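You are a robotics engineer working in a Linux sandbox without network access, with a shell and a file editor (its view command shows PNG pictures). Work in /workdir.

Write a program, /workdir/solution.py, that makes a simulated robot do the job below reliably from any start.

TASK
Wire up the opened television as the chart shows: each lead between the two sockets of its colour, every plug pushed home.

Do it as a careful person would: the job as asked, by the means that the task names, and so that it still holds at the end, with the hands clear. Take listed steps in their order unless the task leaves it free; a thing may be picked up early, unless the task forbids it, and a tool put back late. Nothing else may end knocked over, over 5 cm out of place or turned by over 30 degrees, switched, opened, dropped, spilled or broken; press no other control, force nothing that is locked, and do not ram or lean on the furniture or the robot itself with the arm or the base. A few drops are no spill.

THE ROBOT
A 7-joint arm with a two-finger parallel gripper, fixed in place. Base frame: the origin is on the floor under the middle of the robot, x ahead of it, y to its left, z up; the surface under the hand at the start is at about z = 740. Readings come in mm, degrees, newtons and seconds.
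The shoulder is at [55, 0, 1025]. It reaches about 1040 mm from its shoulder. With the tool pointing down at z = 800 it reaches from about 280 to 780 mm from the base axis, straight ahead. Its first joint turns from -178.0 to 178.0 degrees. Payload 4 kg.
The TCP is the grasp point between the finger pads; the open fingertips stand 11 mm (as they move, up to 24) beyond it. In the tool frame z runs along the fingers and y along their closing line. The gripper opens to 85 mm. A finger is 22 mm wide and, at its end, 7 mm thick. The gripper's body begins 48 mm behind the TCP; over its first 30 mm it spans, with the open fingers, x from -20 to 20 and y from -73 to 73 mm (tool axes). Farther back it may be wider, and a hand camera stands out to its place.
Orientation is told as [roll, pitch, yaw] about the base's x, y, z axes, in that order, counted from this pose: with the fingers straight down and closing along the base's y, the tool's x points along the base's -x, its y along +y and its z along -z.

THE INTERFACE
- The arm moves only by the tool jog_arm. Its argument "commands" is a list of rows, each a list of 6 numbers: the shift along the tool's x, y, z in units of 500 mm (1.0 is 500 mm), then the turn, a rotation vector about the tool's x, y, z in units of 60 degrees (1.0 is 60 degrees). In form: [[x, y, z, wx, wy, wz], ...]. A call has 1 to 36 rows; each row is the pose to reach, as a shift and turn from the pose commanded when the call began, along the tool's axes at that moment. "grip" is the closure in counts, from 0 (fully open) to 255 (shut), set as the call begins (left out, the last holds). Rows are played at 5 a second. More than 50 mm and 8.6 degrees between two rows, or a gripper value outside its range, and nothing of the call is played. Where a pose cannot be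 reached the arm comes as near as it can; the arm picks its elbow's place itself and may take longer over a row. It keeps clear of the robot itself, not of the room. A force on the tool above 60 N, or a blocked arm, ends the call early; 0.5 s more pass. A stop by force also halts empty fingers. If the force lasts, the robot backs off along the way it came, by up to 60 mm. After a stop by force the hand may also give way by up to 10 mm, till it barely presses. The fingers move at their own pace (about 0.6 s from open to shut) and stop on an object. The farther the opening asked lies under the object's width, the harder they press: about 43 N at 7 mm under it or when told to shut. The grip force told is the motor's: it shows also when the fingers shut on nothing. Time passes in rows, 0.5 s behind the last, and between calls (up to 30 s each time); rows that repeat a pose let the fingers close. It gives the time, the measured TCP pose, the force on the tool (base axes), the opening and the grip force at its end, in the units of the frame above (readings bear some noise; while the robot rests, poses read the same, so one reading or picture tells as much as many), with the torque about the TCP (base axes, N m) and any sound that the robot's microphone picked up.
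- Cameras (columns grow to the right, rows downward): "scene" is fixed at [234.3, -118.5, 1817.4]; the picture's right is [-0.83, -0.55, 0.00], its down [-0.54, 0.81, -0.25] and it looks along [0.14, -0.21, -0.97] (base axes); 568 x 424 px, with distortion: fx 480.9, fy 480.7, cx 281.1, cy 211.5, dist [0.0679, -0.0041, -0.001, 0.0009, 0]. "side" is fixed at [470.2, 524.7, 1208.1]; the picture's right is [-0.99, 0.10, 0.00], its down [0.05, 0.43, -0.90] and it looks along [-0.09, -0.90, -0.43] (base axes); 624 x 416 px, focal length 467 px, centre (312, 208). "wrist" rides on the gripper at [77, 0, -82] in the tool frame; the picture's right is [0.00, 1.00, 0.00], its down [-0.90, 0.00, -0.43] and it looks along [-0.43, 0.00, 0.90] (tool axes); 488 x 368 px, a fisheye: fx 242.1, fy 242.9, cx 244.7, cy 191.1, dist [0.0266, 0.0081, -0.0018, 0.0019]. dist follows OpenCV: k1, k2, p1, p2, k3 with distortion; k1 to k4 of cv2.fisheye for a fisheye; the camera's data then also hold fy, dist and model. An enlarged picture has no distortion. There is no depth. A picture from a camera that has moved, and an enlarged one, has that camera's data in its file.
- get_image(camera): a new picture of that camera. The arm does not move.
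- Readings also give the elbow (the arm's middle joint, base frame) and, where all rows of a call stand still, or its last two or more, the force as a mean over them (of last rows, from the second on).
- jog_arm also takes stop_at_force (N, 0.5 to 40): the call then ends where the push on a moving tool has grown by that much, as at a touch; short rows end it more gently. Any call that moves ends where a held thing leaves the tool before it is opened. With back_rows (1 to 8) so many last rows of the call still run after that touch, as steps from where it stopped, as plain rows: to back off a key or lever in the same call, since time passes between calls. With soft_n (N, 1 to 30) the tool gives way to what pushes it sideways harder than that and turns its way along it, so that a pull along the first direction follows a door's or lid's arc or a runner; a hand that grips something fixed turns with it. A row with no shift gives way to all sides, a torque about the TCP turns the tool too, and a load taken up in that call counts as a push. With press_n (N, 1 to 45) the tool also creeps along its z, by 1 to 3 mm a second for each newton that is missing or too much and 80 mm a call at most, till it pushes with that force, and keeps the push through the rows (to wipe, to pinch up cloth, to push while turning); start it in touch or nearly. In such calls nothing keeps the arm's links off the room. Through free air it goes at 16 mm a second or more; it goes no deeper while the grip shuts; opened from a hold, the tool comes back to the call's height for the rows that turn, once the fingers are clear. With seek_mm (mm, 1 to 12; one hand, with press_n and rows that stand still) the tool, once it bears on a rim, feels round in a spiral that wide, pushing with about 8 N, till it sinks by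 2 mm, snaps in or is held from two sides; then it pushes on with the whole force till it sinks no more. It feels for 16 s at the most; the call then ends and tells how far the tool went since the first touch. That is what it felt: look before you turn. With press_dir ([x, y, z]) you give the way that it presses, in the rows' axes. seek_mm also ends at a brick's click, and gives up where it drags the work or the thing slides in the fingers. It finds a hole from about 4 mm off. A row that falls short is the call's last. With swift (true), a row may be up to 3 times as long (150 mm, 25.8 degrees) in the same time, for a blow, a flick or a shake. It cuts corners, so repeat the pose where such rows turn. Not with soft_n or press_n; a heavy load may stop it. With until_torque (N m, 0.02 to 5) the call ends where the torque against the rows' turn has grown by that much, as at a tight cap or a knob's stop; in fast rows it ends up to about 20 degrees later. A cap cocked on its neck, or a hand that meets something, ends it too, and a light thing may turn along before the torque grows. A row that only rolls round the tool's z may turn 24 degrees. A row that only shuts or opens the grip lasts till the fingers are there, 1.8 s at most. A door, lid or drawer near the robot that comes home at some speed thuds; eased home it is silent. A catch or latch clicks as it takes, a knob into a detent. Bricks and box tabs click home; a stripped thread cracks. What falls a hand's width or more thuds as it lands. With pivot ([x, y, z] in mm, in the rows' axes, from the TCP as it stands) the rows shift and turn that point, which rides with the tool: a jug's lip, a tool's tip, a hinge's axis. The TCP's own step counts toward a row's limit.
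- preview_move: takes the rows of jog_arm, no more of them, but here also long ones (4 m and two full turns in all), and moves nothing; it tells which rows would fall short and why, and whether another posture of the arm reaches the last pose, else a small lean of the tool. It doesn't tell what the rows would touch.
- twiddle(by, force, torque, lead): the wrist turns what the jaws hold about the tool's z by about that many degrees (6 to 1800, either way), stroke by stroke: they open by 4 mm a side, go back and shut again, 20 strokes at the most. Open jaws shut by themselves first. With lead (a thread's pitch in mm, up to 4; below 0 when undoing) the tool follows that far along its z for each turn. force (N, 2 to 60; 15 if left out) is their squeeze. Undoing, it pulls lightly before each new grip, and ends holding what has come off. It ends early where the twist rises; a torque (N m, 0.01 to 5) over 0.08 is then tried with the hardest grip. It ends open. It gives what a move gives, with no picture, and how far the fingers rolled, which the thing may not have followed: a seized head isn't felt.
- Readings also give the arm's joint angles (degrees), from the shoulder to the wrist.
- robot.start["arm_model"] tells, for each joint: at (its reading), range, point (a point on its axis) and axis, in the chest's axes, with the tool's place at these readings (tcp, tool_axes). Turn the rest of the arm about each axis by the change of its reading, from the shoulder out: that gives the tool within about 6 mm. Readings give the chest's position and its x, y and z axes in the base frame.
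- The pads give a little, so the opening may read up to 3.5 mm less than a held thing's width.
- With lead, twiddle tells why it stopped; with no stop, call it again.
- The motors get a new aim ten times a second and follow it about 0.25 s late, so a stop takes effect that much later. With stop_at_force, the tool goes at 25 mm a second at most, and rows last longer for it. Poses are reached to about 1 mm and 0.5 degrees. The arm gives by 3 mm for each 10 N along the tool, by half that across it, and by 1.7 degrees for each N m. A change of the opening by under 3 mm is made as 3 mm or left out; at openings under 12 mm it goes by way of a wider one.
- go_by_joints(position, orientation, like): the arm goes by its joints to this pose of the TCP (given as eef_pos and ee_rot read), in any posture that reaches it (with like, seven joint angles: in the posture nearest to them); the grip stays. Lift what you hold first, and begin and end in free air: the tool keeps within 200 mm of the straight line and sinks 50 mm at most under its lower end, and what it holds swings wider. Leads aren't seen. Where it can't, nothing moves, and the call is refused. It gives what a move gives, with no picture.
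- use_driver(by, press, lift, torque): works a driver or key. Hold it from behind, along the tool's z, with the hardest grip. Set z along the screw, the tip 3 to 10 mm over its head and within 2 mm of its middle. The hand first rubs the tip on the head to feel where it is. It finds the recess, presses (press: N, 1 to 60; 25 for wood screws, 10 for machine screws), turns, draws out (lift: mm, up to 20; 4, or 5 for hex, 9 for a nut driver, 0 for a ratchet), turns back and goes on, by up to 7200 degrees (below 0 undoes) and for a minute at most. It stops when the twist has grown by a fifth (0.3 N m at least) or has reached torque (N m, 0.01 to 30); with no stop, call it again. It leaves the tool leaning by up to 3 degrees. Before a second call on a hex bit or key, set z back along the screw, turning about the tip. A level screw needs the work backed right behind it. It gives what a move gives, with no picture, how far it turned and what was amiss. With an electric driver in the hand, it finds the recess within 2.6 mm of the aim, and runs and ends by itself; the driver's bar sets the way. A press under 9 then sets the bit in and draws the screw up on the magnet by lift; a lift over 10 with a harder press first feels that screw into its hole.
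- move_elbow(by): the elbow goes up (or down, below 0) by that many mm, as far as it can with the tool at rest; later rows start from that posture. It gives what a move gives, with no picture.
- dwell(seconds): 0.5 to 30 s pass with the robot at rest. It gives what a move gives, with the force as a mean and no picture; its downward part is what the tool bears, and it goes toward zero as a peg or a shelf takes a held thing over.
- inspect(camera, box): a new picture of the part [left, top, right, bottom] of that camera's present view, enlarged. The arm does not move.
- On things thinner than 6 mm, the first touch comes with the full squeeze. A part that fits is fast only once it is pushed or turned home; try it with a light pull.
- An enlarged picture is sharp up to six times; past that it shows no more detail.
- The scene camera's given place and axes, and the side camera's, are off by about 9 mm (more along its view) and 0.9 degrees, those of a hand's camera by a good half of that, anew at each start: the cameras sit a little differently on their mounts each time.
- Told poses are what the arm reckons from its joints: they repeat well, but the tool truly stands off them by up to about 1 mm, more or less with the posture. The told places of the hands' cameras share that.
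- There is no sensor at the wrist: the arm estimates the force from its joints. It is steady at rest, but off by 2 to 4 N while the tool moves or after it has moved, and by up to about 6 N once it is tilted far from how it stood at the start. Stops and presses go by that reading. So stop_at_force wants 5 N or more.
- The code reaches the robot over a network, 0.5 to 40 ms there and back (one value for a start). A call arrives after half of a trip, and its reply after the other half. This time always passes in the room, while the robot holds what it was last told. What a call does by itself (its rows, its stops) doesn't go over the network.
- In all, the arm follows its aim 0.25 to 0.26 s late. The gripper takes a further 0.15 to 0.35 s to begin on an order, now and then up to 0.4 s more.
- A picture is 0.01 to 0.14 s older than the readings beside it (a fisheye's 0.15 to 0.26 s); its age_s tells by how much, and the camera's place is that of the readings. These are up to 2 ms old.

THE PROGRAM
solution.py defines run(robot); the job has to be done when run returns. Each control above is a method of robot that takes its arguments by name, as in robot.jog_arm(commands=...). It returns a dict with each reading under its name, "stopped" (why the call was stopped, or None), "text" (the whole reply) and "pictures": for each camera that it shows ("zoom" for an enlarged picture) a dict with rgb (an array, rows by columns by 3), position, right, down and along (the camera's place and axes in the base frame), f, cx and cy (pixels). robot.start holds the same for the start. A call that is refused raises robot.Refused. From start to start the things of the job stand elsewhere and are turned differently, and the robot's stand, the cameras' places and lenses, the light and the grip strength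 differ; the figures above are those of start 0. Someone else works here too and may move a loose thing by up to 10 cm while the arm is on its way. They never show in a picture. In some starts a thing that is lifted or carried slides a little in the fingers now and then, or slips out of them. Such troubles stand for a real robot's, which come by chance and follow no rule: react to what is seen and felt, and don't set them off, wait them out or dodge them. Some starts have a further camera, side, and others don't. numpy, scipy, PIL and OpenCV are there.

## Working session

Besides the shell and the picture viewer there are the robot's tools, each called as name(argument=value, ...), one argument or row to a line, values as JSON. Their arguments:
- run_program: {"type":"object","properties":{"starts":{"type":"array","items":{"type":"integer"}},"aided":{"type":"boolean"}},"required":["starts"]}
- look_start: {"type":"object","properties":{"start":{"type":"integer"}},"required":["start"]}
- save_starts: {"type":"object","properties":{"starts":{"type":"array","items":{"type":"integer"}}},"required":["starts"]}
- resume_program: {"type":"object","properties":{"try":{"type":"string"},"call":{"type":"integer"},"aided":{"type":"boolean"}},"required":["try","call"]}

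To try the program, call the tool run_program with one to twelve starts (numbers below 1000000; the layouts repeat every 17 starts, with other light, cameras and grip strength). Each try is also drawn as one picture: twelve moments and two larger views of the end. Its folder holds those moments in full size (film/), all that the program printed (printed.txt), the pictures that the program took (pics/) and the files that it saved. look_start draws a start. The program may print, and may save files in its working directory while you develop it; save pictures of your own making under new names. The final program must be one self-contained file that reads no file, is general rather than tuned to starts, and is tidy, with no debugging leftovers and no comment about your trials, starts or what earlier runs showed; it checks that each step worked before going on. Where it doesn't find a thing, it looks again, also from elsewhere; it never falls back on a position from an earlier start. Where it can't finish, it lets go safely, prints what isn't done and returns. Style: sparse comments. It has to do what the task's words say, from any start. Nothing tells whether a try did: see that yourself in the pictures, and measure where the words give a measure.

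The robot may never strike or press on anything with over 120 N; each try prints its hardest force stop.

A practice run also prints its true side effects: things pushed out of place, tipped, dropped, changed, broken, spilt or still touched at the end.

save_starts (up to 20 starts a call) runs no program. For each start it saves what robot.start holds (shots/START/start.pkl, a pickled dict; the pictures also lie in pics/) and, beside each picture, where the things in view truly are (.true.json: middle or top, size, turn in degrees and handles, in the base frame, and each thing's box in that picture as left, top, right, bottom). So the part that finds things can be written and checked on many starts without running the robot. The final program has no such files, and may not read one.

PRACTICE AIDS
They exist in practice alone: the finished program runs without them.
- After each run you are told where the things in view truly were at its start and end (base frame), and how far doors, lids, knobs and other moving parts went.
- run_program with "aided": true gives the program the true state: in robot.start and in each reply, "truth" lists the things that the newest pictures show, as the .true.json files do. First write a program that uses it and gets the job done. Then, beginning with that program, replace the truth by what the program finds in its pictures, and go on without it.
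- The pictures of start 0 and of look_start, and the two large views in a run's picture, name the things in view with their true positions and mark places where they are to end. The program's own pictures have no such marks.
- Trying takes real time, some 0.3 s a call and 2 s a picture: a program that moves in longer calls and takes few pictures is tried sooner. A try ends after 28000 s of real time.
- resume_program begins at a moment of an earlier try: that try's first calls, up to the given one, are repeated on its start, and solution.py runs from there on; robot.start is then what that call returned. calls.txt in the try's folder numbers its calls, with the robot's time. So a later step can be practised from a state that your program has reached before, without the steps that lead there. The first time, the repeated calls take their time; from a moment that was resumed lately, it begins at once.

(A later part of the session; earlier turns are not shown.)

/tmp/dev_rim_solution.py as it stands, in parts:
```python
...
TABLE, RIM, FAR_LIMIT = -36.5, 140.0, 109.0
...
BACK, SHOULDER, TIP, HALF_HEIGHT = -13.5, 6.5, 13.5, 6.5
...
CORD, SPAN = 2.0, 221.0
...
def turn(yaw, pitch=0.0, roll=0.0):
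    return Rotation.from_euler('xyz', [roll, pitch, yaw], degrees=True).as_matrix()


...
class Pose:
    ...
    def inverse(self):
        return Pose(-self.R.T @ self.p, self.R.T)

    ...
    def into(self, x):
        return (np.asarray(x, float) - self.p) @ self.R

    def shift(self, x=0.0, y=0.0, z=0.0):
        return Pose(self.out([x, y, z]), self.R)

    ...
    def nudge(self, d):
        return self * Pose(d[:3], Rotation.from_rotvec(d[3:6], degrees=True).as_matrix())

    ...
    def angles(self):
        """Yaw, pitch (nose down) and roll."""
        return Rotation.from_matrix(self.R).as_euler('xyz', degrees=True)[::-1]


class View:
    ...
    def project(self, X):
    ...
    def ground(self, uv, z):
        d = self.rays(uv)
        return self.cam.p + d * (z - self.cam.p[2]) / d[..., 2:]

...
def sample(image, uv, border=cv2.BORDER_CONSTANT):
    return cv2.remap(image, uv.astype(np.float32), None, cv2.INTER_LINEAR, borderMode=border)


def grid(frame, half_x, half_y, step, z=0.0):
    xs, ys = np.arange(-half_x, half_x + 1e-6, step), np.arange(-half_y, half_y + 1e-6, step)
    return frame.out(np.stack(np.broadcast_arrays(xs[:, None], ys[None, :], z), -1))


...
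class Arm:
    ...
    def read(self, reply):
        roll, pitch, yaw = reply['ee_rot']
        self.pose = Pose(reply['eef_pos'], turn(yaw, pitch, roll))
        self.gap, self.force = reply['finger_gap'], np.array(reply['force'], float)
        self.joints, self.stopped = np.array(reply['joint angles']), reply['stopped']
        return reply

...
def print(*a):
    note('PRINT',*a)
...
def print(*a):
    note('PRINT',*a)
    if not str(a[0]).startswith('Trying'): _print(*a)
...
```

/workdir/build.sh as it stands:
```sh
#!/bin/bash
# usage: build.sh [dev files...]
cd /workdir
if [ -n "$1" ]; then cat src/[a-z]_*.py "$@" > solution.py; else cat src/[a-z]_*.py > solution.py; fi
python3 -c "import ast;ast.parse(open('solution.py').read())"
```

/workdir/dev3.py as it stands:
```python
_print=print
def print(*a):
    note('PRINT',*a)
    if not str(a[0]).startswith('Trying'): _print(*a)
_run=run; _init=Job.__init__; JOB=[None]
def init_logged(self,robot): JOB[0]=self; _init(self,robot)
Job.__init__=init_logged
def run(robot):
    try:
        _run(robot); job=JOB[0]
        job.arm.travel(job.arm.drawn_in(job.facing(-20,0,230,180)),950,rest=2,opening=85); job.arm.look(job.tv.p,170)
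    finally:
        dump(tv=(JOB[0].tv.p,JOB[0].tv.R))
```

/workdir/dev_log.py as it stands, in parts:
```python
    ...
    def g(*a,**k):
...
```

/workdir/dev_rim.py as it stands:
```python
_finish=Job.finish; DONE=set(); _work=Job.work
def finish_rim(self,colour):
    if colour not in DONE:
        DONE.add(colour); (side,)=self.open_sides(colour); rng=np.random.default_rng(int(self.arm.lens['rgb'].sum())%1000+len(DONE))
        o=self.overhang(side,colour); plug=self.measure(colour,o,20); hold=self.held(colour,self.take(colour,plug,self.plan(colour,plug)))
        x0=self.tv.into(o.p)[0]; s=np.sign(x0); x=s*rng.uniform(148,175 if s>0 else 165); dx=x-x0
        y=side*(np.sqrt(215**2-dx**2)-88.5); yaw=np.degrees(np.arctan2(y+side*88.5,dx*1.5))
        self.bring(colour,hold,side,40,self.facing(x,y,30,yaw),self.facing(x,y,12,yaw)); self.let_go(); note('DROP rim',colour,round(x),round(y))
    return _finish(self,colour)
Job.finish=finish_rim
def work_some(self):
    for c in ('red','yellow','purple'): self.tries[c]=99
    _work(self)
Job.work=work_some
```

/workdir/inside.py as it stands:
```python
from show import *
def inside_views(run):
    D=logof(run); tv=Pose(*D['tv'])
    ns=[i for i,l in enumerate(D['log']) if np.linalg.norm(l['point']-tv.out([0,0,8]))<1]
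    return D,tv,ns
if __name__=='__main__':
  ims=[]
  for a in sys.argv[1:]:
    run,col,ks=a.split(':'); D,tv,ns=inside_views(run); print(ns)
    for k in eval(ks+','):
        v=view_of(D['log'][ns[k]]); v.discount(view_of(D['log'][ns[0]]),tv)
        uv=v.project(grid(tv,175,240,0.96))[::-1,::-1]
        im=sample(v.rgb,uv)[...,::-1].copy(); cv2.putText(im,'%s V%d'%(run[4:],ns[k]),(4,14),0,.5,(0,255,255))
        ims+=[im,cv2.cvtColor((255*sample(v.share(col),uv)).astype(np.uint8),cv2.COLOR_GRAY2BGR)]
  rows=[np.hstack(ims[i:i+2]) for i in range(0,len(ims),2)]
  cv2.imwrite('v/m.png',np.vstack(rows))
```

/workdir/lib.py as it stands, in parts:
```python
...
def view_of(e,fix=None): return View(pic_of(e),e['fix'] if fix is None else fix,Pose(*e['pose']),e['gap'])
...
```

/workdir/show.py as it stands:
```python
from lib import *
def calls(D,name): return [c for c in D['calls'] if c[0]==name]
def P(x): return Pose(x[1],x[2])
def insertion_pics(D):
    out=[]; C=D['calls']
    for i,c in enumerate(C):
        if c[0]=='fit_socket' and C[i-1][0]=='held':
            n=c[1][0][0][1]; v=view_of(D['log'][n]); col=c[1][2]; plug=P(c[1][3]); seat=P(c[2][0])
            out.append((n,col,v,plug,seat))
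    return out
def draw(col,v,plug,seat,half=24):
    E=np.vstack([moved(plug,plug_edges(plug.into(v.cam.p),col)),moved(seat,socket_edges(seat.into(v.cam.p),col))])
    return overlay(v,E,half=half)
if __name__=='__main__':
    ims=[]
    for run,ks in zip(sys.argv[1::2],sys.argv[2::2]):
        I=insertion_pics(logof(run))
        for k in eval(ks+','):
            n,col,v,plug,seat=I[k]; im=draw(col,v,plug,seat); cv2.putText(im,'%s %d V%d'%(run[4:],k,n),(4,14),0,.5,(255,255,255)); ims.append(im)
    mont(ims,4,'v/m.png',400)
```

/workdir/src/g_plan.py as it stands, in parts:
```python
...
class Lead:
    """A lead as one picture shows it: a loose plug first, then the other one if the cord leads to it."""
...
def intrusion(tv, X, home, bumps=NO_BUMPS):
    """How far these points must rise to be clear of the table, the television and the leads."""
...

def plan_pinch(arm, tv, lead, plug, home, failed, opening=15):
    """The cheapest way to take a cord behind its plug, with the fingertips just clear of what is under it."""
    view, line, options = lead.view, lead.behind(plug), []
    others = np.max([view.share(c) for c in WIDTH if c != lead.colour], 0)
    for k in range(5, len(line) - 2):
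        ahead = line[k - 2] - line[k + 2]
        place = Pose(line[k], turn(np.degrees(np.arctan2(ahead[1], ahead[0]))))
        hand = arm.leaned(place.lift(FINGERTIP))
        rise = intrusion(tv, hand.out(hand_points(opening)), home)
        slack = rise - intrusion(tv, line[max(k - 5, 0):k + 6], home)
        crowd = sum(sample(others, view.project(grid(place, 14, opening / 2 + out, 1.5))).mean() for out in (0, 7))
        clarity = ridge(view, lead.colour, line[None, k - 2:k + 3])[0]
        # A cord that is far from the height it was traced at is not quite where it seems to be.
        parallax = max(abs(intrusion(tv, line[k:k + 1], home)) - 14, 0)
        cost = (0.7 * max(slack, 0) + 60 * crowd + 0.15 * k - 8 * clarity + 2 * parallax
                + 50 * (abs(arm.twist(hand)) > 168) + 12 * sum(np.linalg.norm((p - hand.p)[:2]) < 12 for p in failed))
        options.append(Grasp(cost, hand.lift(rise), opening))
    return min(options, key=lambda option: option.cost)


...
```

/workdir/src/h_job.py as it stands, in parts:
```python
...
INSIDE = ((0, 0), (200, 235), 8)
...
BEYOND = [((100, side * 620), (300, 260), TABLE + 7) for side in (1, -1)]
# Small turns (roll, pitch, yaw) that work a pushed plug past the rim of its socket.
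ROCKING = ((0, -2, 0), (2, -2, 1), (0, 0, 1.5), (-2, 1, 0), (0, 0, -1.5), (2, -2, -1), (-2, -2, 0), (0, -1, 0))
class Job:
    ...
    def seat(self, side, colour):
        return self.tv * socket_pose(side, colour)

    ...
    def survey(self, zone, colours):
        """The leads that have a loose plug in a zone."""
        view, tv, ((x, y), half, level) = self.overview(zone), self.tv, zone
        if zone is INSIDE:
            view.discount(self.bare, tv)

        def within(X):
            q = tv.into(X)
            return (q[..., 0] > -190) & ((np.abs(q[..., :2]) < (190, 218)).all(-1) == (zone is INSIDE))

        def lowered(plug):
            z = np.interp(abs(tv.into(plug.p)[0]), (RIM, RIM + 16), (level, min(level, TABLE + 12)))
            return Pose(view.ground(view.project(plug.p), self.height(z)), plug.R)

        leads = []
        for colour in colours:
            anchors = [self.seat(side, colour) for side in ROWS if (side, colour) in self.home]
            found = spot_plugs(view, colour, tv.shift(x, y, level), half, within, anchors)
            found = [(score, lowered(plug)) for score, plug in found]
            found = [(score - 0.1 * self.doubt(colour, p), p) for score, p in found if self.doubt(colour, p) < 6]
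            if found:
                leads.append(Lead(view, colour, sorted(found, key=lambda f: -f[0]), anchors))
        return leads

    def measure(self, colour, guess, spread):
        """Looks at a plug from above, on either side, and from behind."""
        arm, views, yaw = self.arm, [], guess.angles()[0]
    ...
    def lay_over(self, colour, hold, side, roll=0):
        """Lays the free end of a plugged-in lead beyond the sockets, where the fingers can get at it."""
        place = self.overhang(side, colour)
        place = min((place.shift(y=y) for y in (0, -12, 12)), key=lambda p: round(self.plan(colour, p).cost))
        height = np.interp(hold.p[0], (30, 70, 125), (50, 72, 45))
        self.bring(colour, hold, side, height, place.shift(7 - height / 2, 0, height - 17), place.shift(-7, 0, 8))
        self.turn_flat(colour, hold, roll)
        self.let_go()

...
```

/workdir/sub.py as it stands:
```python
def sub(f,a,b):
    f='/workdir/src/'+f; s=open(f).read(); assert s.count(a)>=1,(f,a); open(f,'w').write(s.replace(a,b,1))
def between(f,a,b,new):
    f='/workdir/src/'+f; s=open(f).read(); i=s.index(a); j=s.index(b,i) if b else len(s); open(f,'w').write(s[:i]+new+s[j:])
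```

View /workdir/runs/034_start27/film.png

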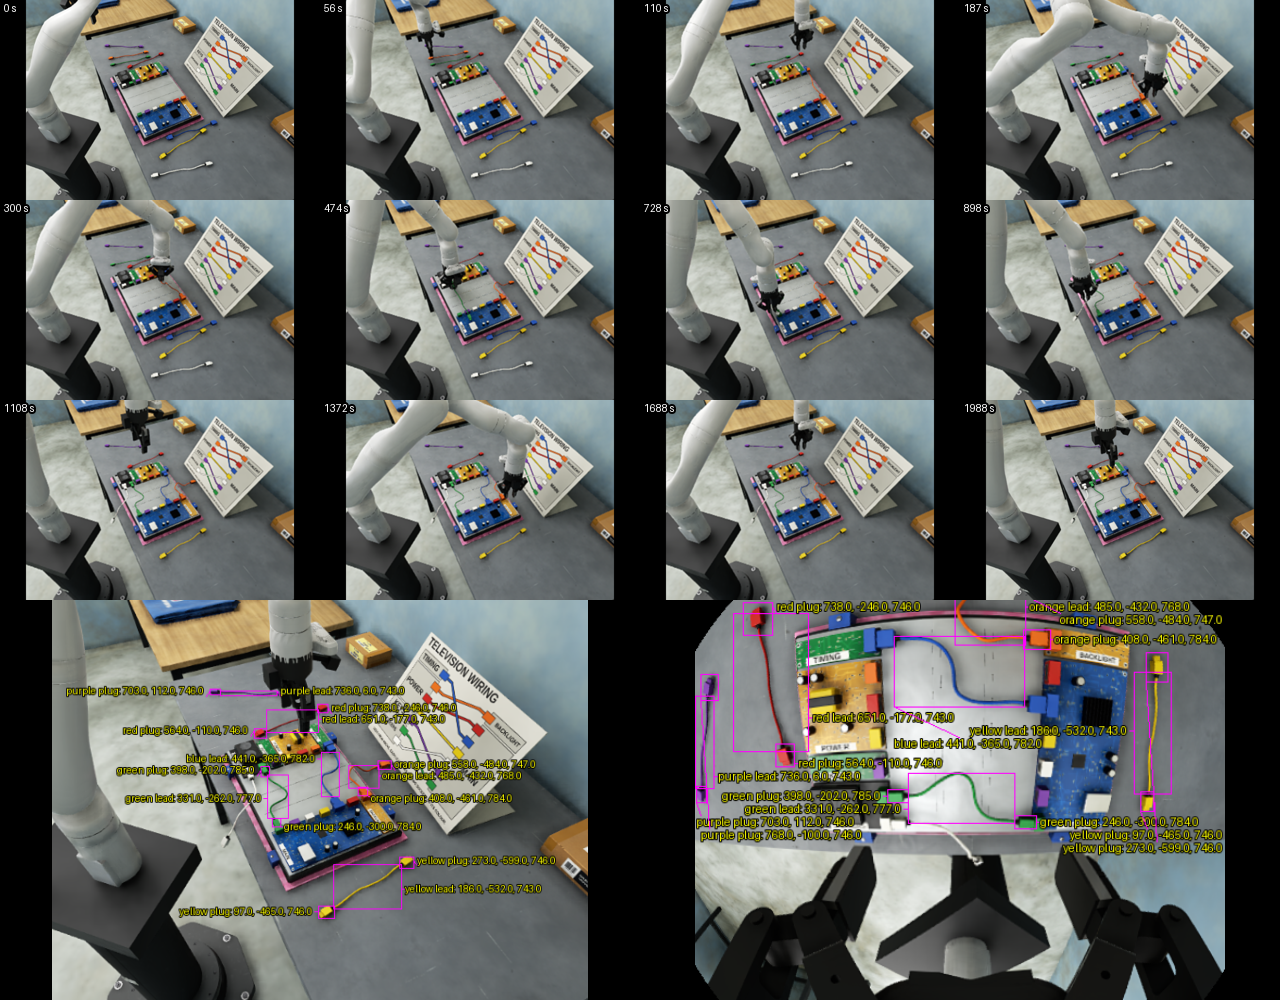

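```bash
cd /workdir && cat t25.py; awk '$1>630 && $1<930' runs/034_start27/log.txt | grep -E 'survey ->|plan_pinch|MISHAP|measure ->' | cut -c1-150 | head -40; python3 -c "
from inside import *
D,tv,ns=inside_views('034_start27'); print(ns, tv.p, tv.angles())"
```

```text
from inside import *
import re
ims=[]
for a in sys.argv[1:]:
    run,want=a.split(':'); want=eval(want+',')
    D,tv,ns=inside_views(run); home=set()
    class R: start=pickle.load(open('shots/%d/start.pkl'%(int(run.split('start')[1])%17),'rb'))
    job=Job(R); job.tv=tv; job.bare=view_of(D['log'][ns[0]]); job.home=home
    k=0
    for l in open(f'runs/{run}/log.txt').read().splitlines():
        m=re.search(r'gape +(-?1) (\w+) -> (\S+)',l)
        if m: (home.add if m[3]!='None' and float(m[3])<1.2 else home.discard)((int(m[1]),m[2]))
        m=re.search(r'> survey +\[\[0, 0\].*\[(.*)\]$',l)
        if m:
            k+=1
            if ns[k] not in want: continue
            job.overview=lambda z:view_of(D['log'][ns[k]])
            for x in job.survey(INSIDE,m[1].split(', ')):
                g=plan_pinch(job.arm,tv,x,x.plugs[0],home,[]); v=x.view; im=v.rgb[...,::-1].copy()
                for p in v.project(x.cord): cv2.circle(im,tuple(np.round(p).astype(int)),1,(255,255,255),-1)
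                tips=g.hand.out([[s,y,-24] for y in (-8,8) for s in (-11,11)]); uv=np.round(v.project(tips)).astype(int)
                for i in (0,2): cv2.line(im,tuple(uv[i]),tuple(uv[i+1]),(255,0,255),2)
                c=np.round(v.project(tv.out([20,0,0]))).astype(int); h=int(230*v.scale(tv.p)); im=im[max(c[1]-int(h*.85),0):c[1]+int(h*.65),max(c[0]-h,0):c[0]+h]
                ims.append(cv2.resize(im,(480,360))); print(run,ns[k],x.colour,'%.2f'%x.clarity,len(x.plugs),'cost %.1f'%g.cost,tv.into(g.hand.p),np.linalg.norm((g.hand.p-x.plugs[0].p)[:2]).round(),x.length_to(x.plugs[0],g.hand.p).round(),tv.into(x.plugs[0].p).round())
cv2.imwrite('v/m.png',np.vstack([np.hstack((ims+[0*ims[0]]*2)[i:i+3]) for i in range(0,len(ims),3)]))
  640 #406 MISHAP measure the white plug is not where it was seen gap 24.8
  652 #411    survey -> [L(white cov0.0 cl1.18 [[183.0, -281.0], [371.0, -175.0]])] 
  652 #411    plan_pinch -> G(-2.9 P(261.38 -247.53 795.30|-160.5 0.0 0.0) o15) 
  673 #426 MISHAP measure the white plug is not where it was seen gap 24.8
  685 #431    survey -> [L(white cov0.0 cl1.33 [[192.0, -298.0], [371.0, -175.0]])] 
  685 #431    plan_pinch -> G(-4.2 P(248.25 -262.73 795.30|-135.2 0.0 0.0) o15) 
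  706 #446    measure -> P(216.69 -320.18 787.84|-136.0 24.5 -86.5) 
  706 #446 MISHAP take the white plug lies on its side gap 24.5
  721 #454    survey -> [L(white cov0.0 cl1.01 [[210.0, -320.0], [371.0, -175.0]])] 
  721 #454    plan_pinch -> G(-4.4 P(248.99 -268.01 795.30|-128.7 0.0 0.0) o15) 
  730 #458 MISHAP pinch the fingers did not close on the white cord gap 0.0
  745 #466    survey -> [L(white cov0.0 cl1.05 [[211.0, -318.0], [371.0, -175.0]])] 
  745 #466    plan_pinch -> G(-3.7 P(254.63 -256.05 795.30|-133.7 0.0 0.0) o15) 
  754 #470 MISHAP pinch the fingers did not close on the white cord gap 0.0
  768 #478    survey -> [L(white cov0.0 cl0.87 [[210.0, -318.0], [371.0, -175.0]])] 
  768 #478    plan_pinch -> G(-2.8 P(264.68 -248.34 795.30|-149.3 0.0 0.0) o15) 
  777 #482 MISHAP pinch the fingers did not close on the white cord gap 0.0
  790 #489    survey -> [L(white cov0.0 cl1.19 [[199.0, -282.0], [371.0, -175.0]])] 
  790 #489    plan_pinch -> G(-2.4 P(275.17 -239.74 795.30|-165.6 0.0 0.0) o15) 
  812 #504 MISHAP measure the white plug is not where it was seen gap 24.8
  825 #510    survey -> [L(white cov0.0 cl1.29 [[192.0, -265.0], [371.0, -175.0]])] 
  825 #510    plan_pinch -> G(-2.9 P(268.55 -239.88 795.30|-160.9 0.0 0.0) o15) 
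  846 #525 MISHAP measure the white plug is not where it was seen gap 25.1
  872 #540    survey -> [L(white cov0.0 cl1.14 [[205.0, -258.0], [371.0, -175.0]])] 
  872 #540    plan_pinch -> G(-3.3 P(271.84 -236.24 795.30|-158.8 0.0 0.0) o15) 
  881 #544 MISHAP pinch the fingers did not close on the white cord gap 0.0
  894 #551    survey -> [L(white cov0.0 cl0.86 [[231.0, -199.0], [371.0, -175.0]])] 
  894 #551    plan_pinch -> G(-3.8 P(285.61 -221.98 795.30|-172.7 0.0 0.0) o15) 
  902 #555 MISHAP pinch the fingers did not close on the white cord gap 0.0
  915 #562    survey -> [] 
  920 #565    survey -> [] 
  925 #567    survey -> [L(white cov0.0 cl0.81 [[396.0, -669.0]])] 
  925 #567 MISHAP locate the free end of the white lead is not to be seen gap 85.2
[9, 10, 27, 32, 37, 42, 47, 52, 54, 60, 62, 69, 76, 79, 96, 104, 122, 127, 132, 134, 136, 138, 143, 149, 151, 153, 156, 173, 185, 192, 200, 207, 214, 221, 228, 235, 242, 249, 256, 263, 270, 277, 284, 291, 299, 303, 311, 315, 322, 329, 337, 341, 348, 355, 363, 367, 374, 381, 388, 395] [ 389.09 -317.81  776.1 ] [-45.06   0.    -0.  ]
```

```bash
cd /workdir && python3 t25.py 034_start27:10,27,122,127,132,136
```

```text
034_start27 27 orange 1.97 2 cost 0.3 [121.93  20.95  19.2 ] 112.0 112.0 [156. 128. -11.]
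034_start27 122 white 1.18 2 cost -2.9 [-139.96  -40.76   19.2 ] 86.0 86.0 [-172. -120.  -25.]
034_start27 127 white 1.32 2 cost -4.2 [-138.47  -60.79   19.2 ] 66.0 70.0 [-153. -125.   -6.]
034_start27 132 white 1.22 2 cost -4.4 [-134.21  -64.     19.2 ] 65.0 65.0 [-125. -128.    8.]
034_start27 136 white 1.27 2 cost -4.7 [-136.25  -66.72   19.2 ] 61.0 64.0 [-127. -127.    8.]
```

View /workdir/v/m.png

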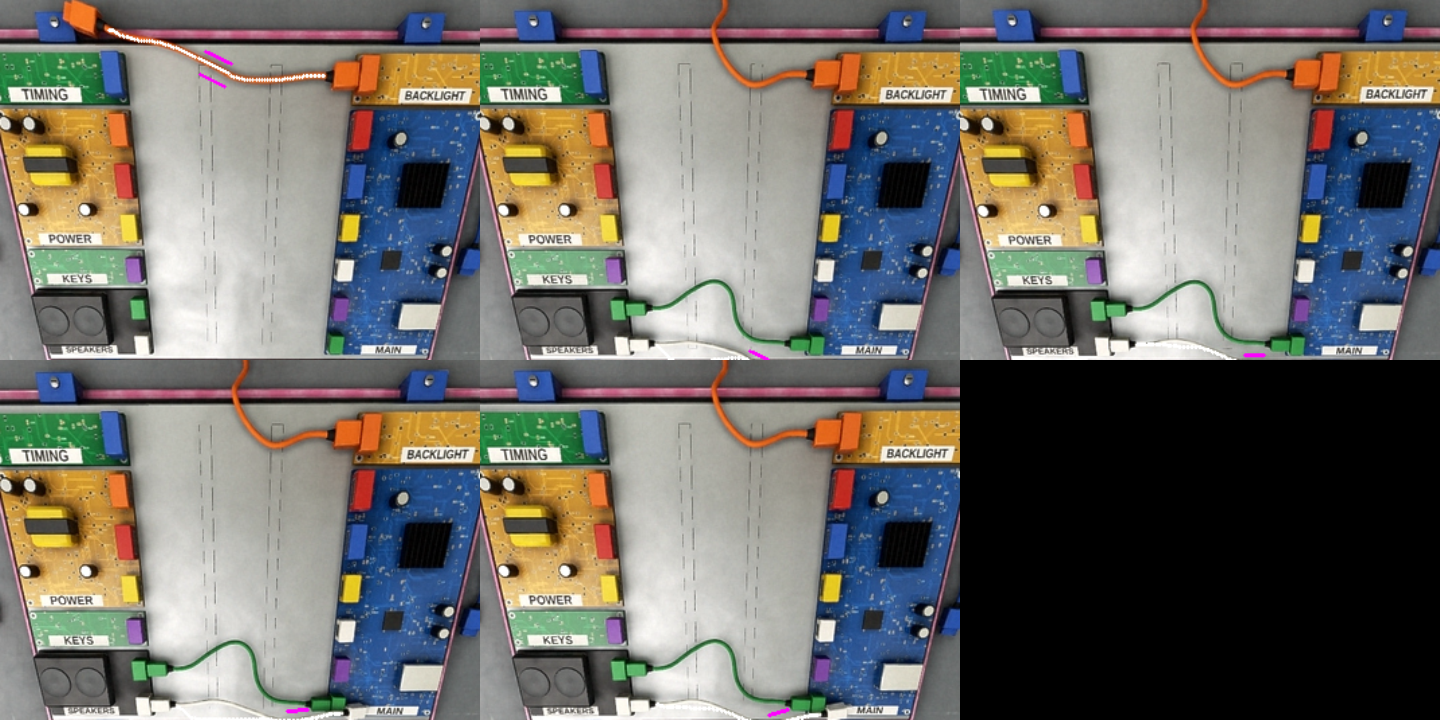

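```bash
cd /workdir && cat > t26.py <<'E'
from inside import *
D,tv,ns=inside_views('034_start27')
ims=[]
for n in (1,2,4,5,9):
  v=view_of(dict(D['log'][n],fix=D['log'][9]['fix']))
  for s in (1,-1):
    uv=v.project(grid(tv.shift(s*140,-60,-2),25,50,0.2))[::-1,::-1]
    im=sample(v.rgb,uv)[...,::-1].copy()
    for x in range(-20,21,5): cv2.line(im,(0,125-x*5),(12 if x else 30,125-x*5),(0,255,255),1)
    cv2.putText(im,'V%d s%d cam%s'%(n,s,np.round(tv.into(v.cam.p))),(40,14),0,.45,(0,255,255)); ims.append(im)
cv2.imwrite('v/m.png',np.vstack([np.hstack(ims[i:i+2]) for i in range(0,len(ims),2)]))
E
python3 t26.py
```

```text
(no output)
```

View /workdir/v/m.png

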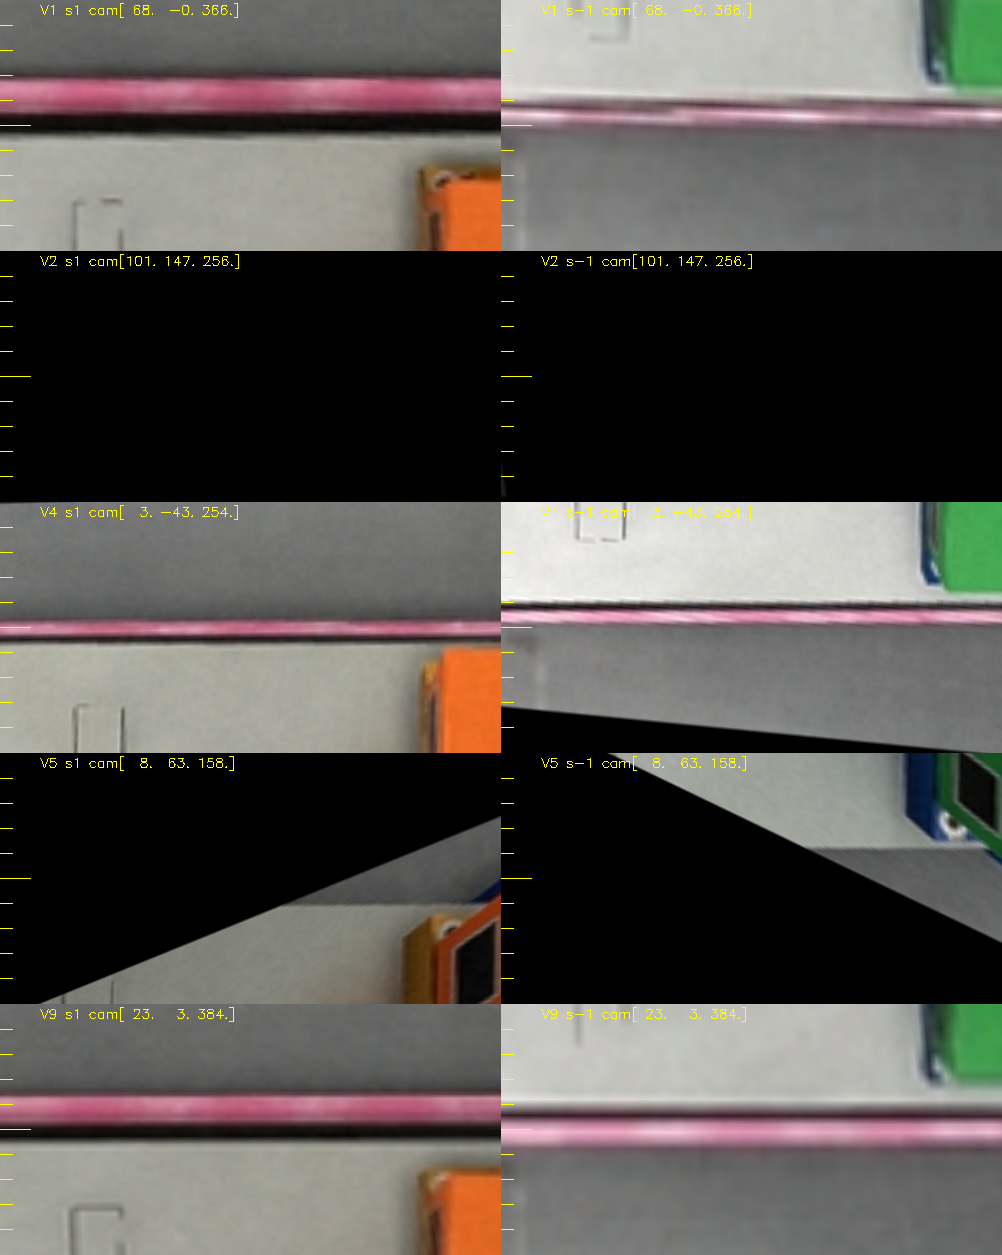

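```bash
cd /workdir && cp -r src src_034 && python3 - <<'E'
from sub import *
f='src/g_plan.py'
sub(f,"failed, opening=15):","failed, opening=19):")
sub(f,"""        ahead = line[k - 2] - line[k + 2]
        place = Pose(line[k], turn(np.degrees(np.arctan2(ahead[1], ahead[0]))))
""","""        # A cord that is not at the height it was traced at is not quite where it seems to be.
        ahead, sag = line[k - 2] - line[k + 2], intrusion(tv, line[k:k + 1], home)
        point = view.ground(view.project(line[k]), line[k, 2] + np.clip(sag + CORD, -8, 8))
        place = Pose(point, turn(np.degrees(np.arctan2(ahead[1], ahead[0]))))
""")
sub(f,"""        slack = rise - intrusion(tv, line[max(k - 5, 0):k + 6], home)
""","""        slack = point[2] - line[k, 2] + rise - intrusion(tv, line[max(k - 5, 0):k + 6], home)
""")
sub(f,"""        # A cord that is far from the height it was traced at is not quite where it seems to be.
        parallax = max(abs(intrusion(tv, line[k:k + 1], home)) - 14, 0)
        cost = (0.7 * max(slack, 0) + 60 * crowd + 0.15 * k - 8 * clarity + 2 * parallax
""","""        cost = (0.7 * max(slack, 0) + 60 * crowd + 0.15 * k - 8 * clarity + 2 * max(abs(sag) - 14, 0)
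""")
f='src/h_job.py'
sub(f,"""                leads.append(Lead(view, colour, sorted(found, key=lambda f: -f[0]), anchors))
""","""                leads.append(Lead(view, colour, sorted(found, key=lambda f: -f[0]), anchors))
            if anchors and zone is INSIDE:
                strays = [Lead(view, colour, [(0.5, tv * end)], anchors) for end in OVERBOARD]
                leads += [lead for lead in strays if len(lead.cord)]
""")
sub(f,"""# Small turns (roll""","""# Stand-ins for a plug that is out of sight, its cord running over an edge of the set.
OVERBOARD = [Pose([end * (RIM + 22), y, 0], turn(90 - 90 * end)) for end in (1, -1) for y in range(-100, 101, 20)]
# Small turns (roll""")
sub(f,"""        height = np.interp(hold.p[0], (30, 70, 125), (50, 72, 45))
""","""        height = np.interp(hold.p[0], (30, 70, 125, 170), (50, 72, 45, 22))
        # A cord that is held far from its plug draws that along only if it is swung inwards.
        root, swing = self.seat(-side, colour).shift(BACK), np.interp(hold.p[0], (70, 100, 150), (0, 25, 55))
        inwards = side * np.sign(self.tv.into(self.arm.pose.p)[0])
        place = root.nudge([0, 0, 0, 0, 0, inwards * swing]) * root.inverse() * place.shift(-swing / 4)
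""")
E
./build.sh dev_log.py dev3.py; cat show.py | head -20; sed -i 's/for x in job.survey(INSIDE,m\[1\].split(.\, .)):/for x in sorted(job.survey(INSIDE,m[1].split(", ")),key=lambda l:-l.clarity)[:2]:/' t25.py; sed -i 's/c\[1\]-int(h\*.85),0):c\[1\]+int(h\*.65)/c[1]-int(h*.8),0):c[1]+int(h*.8)/' t25.py; time python3 t25.py 034_start27:27,42,47,62,132,156
```

```text
from lib import *
def calls(D,name): return [c for c in D['calls'] if c[0]==name]
def P(x): return Pose(x[1],x[2])
def insertion_pics(D):
    out=[]; C=D['calls']
    for i,c in enumerate(C):
        if c[0]=='fit_socket' and C[i-1][0]=='held':
            n=c[1][0][0][1]; v=view_of(D['log'][n]); col=c[1][2]; plug=P(c[1][3]); seat=P(c[2][0])
            out.append((n,col,v,plug,seat))
    return out
def draw(col,v,plug,seat,half=24):
    E=np.vstack([moved(plug,plug_edges(plug.into(v.cam.p),col)),moved(seat,socket_edges(seat.into(v.cam.p),col))])
    return overlay(v,E,half=half)
if __name__=='__main__':
    ims=[]
    for run,ks in zip(sys.argv[1::2],sys.argv[2::2]):
        I=insertion_pics(logof(run))
        for k in eval(ks+','):
            n,col,v,plug,seat=I[k]; im=draw(col,v,plug,seat); cv2.putText(im,'%s %d V%d'%(run[4:],k,n),(4,14),0,.5,(255,255,255)); ims.append(im)
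    mont(ims,4,'v/m.png',400)
034_start27 27 orange 1.97 2 cost 0.3 [121.93  20.95  19.2 ] 112.0 112.0 [156. 128. -11.]
034_start27 42 orange 1.19 2 cost -2.9 [108.04  54.06  19.2 ] 29.0 76.0 [98. 82.  8.]
034_start27 47 orange 1.18 2 cost -3.0 [107.82  55.07  19.2 ] 29.0 75.0 [98. 82.  8.]
034_start27 132 white 1.22 2 cost -4.4 [-134.21  -64.     19.2 ] 65.0 65.0 [-125. -128.    8.]Traceback (most recent call last):
  File "<stdin>", line 3, in <module>
  File "/workdir/sub.py", line 2, in sub
    f='/workdir/src/'+f; s=open(f).read(); assert s.count(a)>=1,(f,a); open(f,'w').write(s.replace(a,b,1))
                           ~~~~^^^
FileNotFoundError: [Errno 2] No such file or directory: '/workdir/src/src/g_plan.py'

real	0m2.790s
user	0m2.971s
sys	0m0.165s
```

View /workdir/v/m.png

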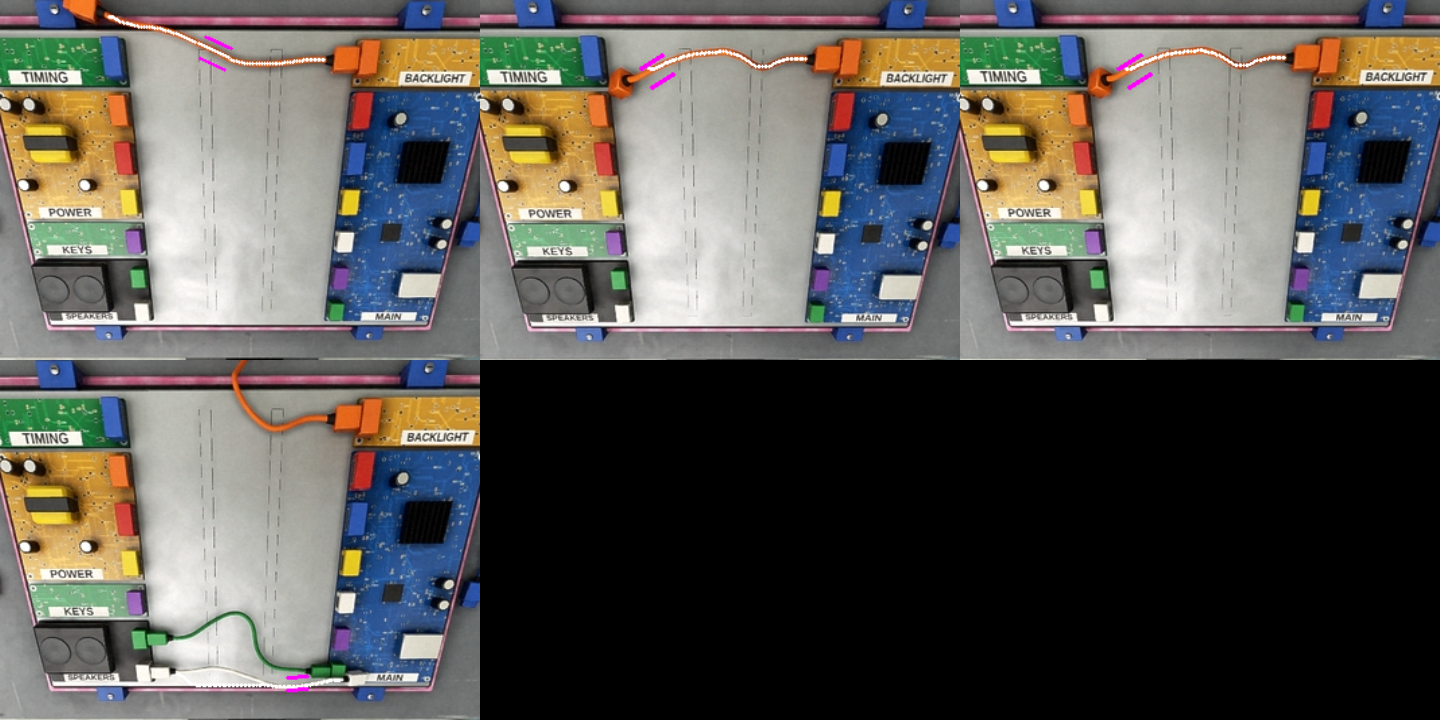

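```bash
cd /workdir && diff -r src src_034 && python3 - <<'E'
from sub import *
f='g_plan.py'
sub(f,"failed, opening=15):","failed, opening=19):")
sub(f,"""        ahead = line[k - 2] - line[k + 2]
        place = Pose(line[k], turn(np.degrees(np.arctan2(ahead[1], ahead[0]))))
""","""        # A cord that is not at the height it was traced at is not quite where it seems to be.
        ahead, sag = line[k - 2] - line[k + 2], intrusion(tv, line[k:k + 1], home)
        point = view.ground(view.project(line[k]), line[k, 2] + np.clip(sag + CORD, -8, 8))
        place = Pose(point, turn(np.degrees(np.arctan2(ahead[1], ahead[0]))))
""")
sub(f,"""        slack = rise - intrusion(tv, line[max(k - 5, 0):k + 6], home)
""","""        slack = point[2] - line[k, 2] + rise - intrusion(tv, line[max(k - 5, 0):k + 6], home)
""")
sub(f,"""        # A cord that is far from the height it was traced at is not quite where it seems to be.
        parallax = max(abs(intrusion(tv, line[k:k + 1], home)) - 14, 0)
        cost = (0.7 * max(slack, 0) + 60 * crowd + 0.15 * k - 8 * clarity + 2 * parallax
""","""        cost = (0.7 * max(slack, 0) + 60 * crowd + 0.15 * k - 8 * clarity + 2 * max(abs(sag) - 14, 0)
""")
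f='h_job.py'
sub(f,"""                leads.append(Lead(view, colour, sorted(found, key=lambda f: -f[0]), anchors))
""","""                leads.append(Lead(view, colour, sorted(found, key=lambda f: -f[0]), anchors))
            if anchors and zone is INSIDE:
                strays = [Lead(view, colour, [(0.5, tv * end)], anchors) for end in OVERBOARD]
                leads += [lead for lead in strays if len(lead.cord)]
""")
sub(f,"""# Small turns (roll""","""# Stand-ins for a plug that is out of sight, its cord running over an edge of the set.
OVERBOARD = [Pose([end * (RIM + 22), y, 0], turn(90 - 90 * end)) for end in (1, -1) for y in range(-100, 101, 20)]
# Small turns (roll""")
sub(f,"""        height = np.interp(hold.p[0], (30, 70, 125), (50, 72, 45))
""","""        height = np.interp(hold.p[0], (30, 70, 125, 170), (50, 72, 45, 22))
        # A cord that is held far from its plug draws that along only if it is swung inwards.
        root, swing = self.seat(-side, colour).shift(BACK), np.interp(hold.p[0], (70, 100, 150), (0, 25, 55))
        inwards = side * np.sign(self.tv.into(self.arm.pose.p)[0])
        place = root.nudge([0, 0, 0, 0, 0, inwards * swing]) * root.inverse() * place.shift(-swing / 4)
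""")
E
./build.sh; cat lib.py | head -8; time python3 t25.py 034_start27:27,42,60,62,132,149,156
```

```text
import glob, pickle, time, json, sys
exec(''.join(open(f).read() for f in sorted(glob.glob('/workdir/src/[a-y]_*.py'))))
from mont import mont
np.set_printoptions(precision=2,suppress=True,linewidth=150)
def overlay(v,E,z=2,half=None):
    uv=v.project(E[:,:3]); im=v.rgb[...,::-1]
    if half:
        c=np.round(uv.mean(0)).astype(int); half=int(half*v.scale(E[0,:3])); z=180/half
034_start27 27 orange 1.97 2 cost -0.3 [131.31  41.36  19.2 ] 90.0 90.0 [156. 128. -11.]
034_start27 27 orange 1.10 2 cost 0.4 [132.32  44.01  19.2 ] 63.0 86.0 [162. 100.  -0.]
034_start27 42 orange 1.19 2 cost -3.5 [109.85  55.13  19.2 ] 29.0 75.0 [98. 82.  8.]
034_start27 42 orange 0.93 2 cost -0.6 [120.42  13.    19.2 ] 42.0 119.0 [162.  20.   0.]
034_start27 60 orange 1.44 2 cost 1.3 [131.79   0.23  19.2 ] 68.0 128.0 [170.  56. -24.]
034_start27 60 orange 1.10 2 cost -0.0 [137.23  24.48  19.2 ] 29.0 103.0 [162.  40.  -0.]
034_start27 62 orange 1.10 2 cost -5.1 [124.89  -3.87  19.2 ] 37.0 131.0 [162.   0.  -0.]
034_start27 62 orange 1.08 2 cost -2.1 [137.68   4.75  19.2 ] 29.0 116.0 [162.  20.   0.]
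034_start27 132 white 1.22 2 cost -4.2 [-137.42  -63.06   19.2 ] 66.0 66.0 [-125. -128.    8.]
034_start27 132 white 0.66 2 cost -3.7 [-137.28  -64.21   19.2 ] 43.0 65.0 [-162. -100.    0.]
034_start27 149 white 1.14 2 cost -3.3 [-143.14  -25.84   19.2 ] 69.0 95.0 [-173.  -88.  -25.]
034_start27 149 white 0.71 2 cost -6.8 [-140.12  -20.07   19.2 ] 30.0 102.0 [-162.  -40.    0.]
real	0m4.177s
user	0m4.191s
sys	0m0.228s
```

View /workdir/v/m.png

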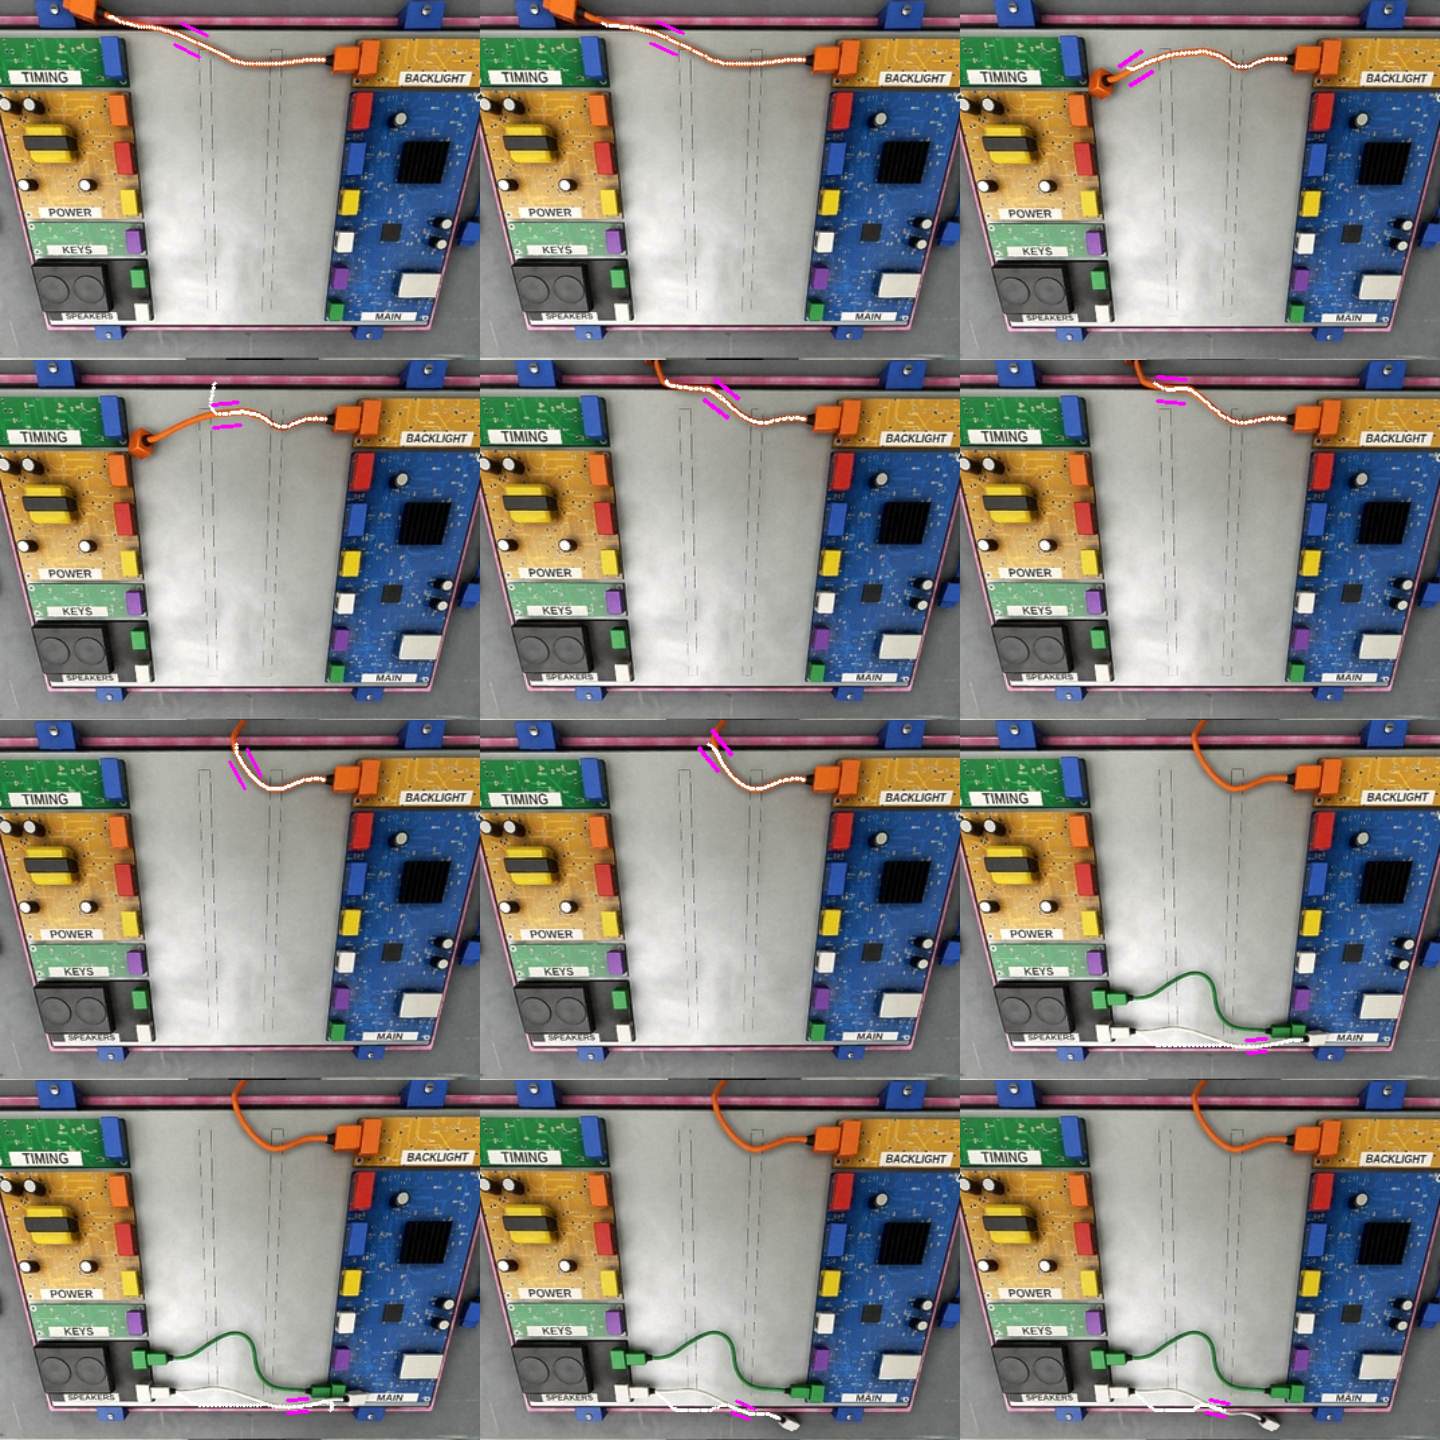

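```bash
cd /workdir && ./build.sh dev_log.py dev_rim.py dev3.py && cat > brief.py <<'E'
import sys,glob,re,collections
for pat in sys.argv[1:]:
  for d in sorted(glob.glob(f'runs/{pat}*'),key=lambda d:(d.split('_')[0],int(re.sub(r'\D','',d.split('start')[1])))):
    try: T=open(d+'/log.txt').read().splitlines()
    except: continue
    G=[l.split('->')[1].strip() for l in T if ' gape ' in l]; g=[float(x) for x in G if x!='None']; out=''
    for l in T:
        for pat2,f in ((r'> insert +(\w+) .* (-?1)$',lambda m:' '+m[1][:2]+('L' if m[2]=='1' else 'R')),(r'DROP\S* ?\S* ?(\w+)',lambda m:' DROP'),(r'MISHAP (\w+) (.*)',lambda m:' !'+m[1][:4]),(r'> set_aside',lambda m:' aside'),(r'  pinch -> P\((\d+)',lambda m:' P'+m[1]),(r'STOPPED (.{22})',lambda m:' stop' if 'force on the tool c' in l else ' STOP('+m[1]+')'),(r'SOUND (.*)',lambda m:' SOUND('+m[1][:30]+')')):
            m=re.search(pat2,l)
            if m: out+=f(m)
    last=[l for l in T if 'PRINT' in l][-1:]
    print(d[5:],'t',T[-1].split()[0],'gape %.1f..%.1f'%(min(g+[9]),max(g[-14:]+[-9])),out,'|',last[0].split('PRINT')[1][:110] if last else '')
E
```

```text
(no output)
```

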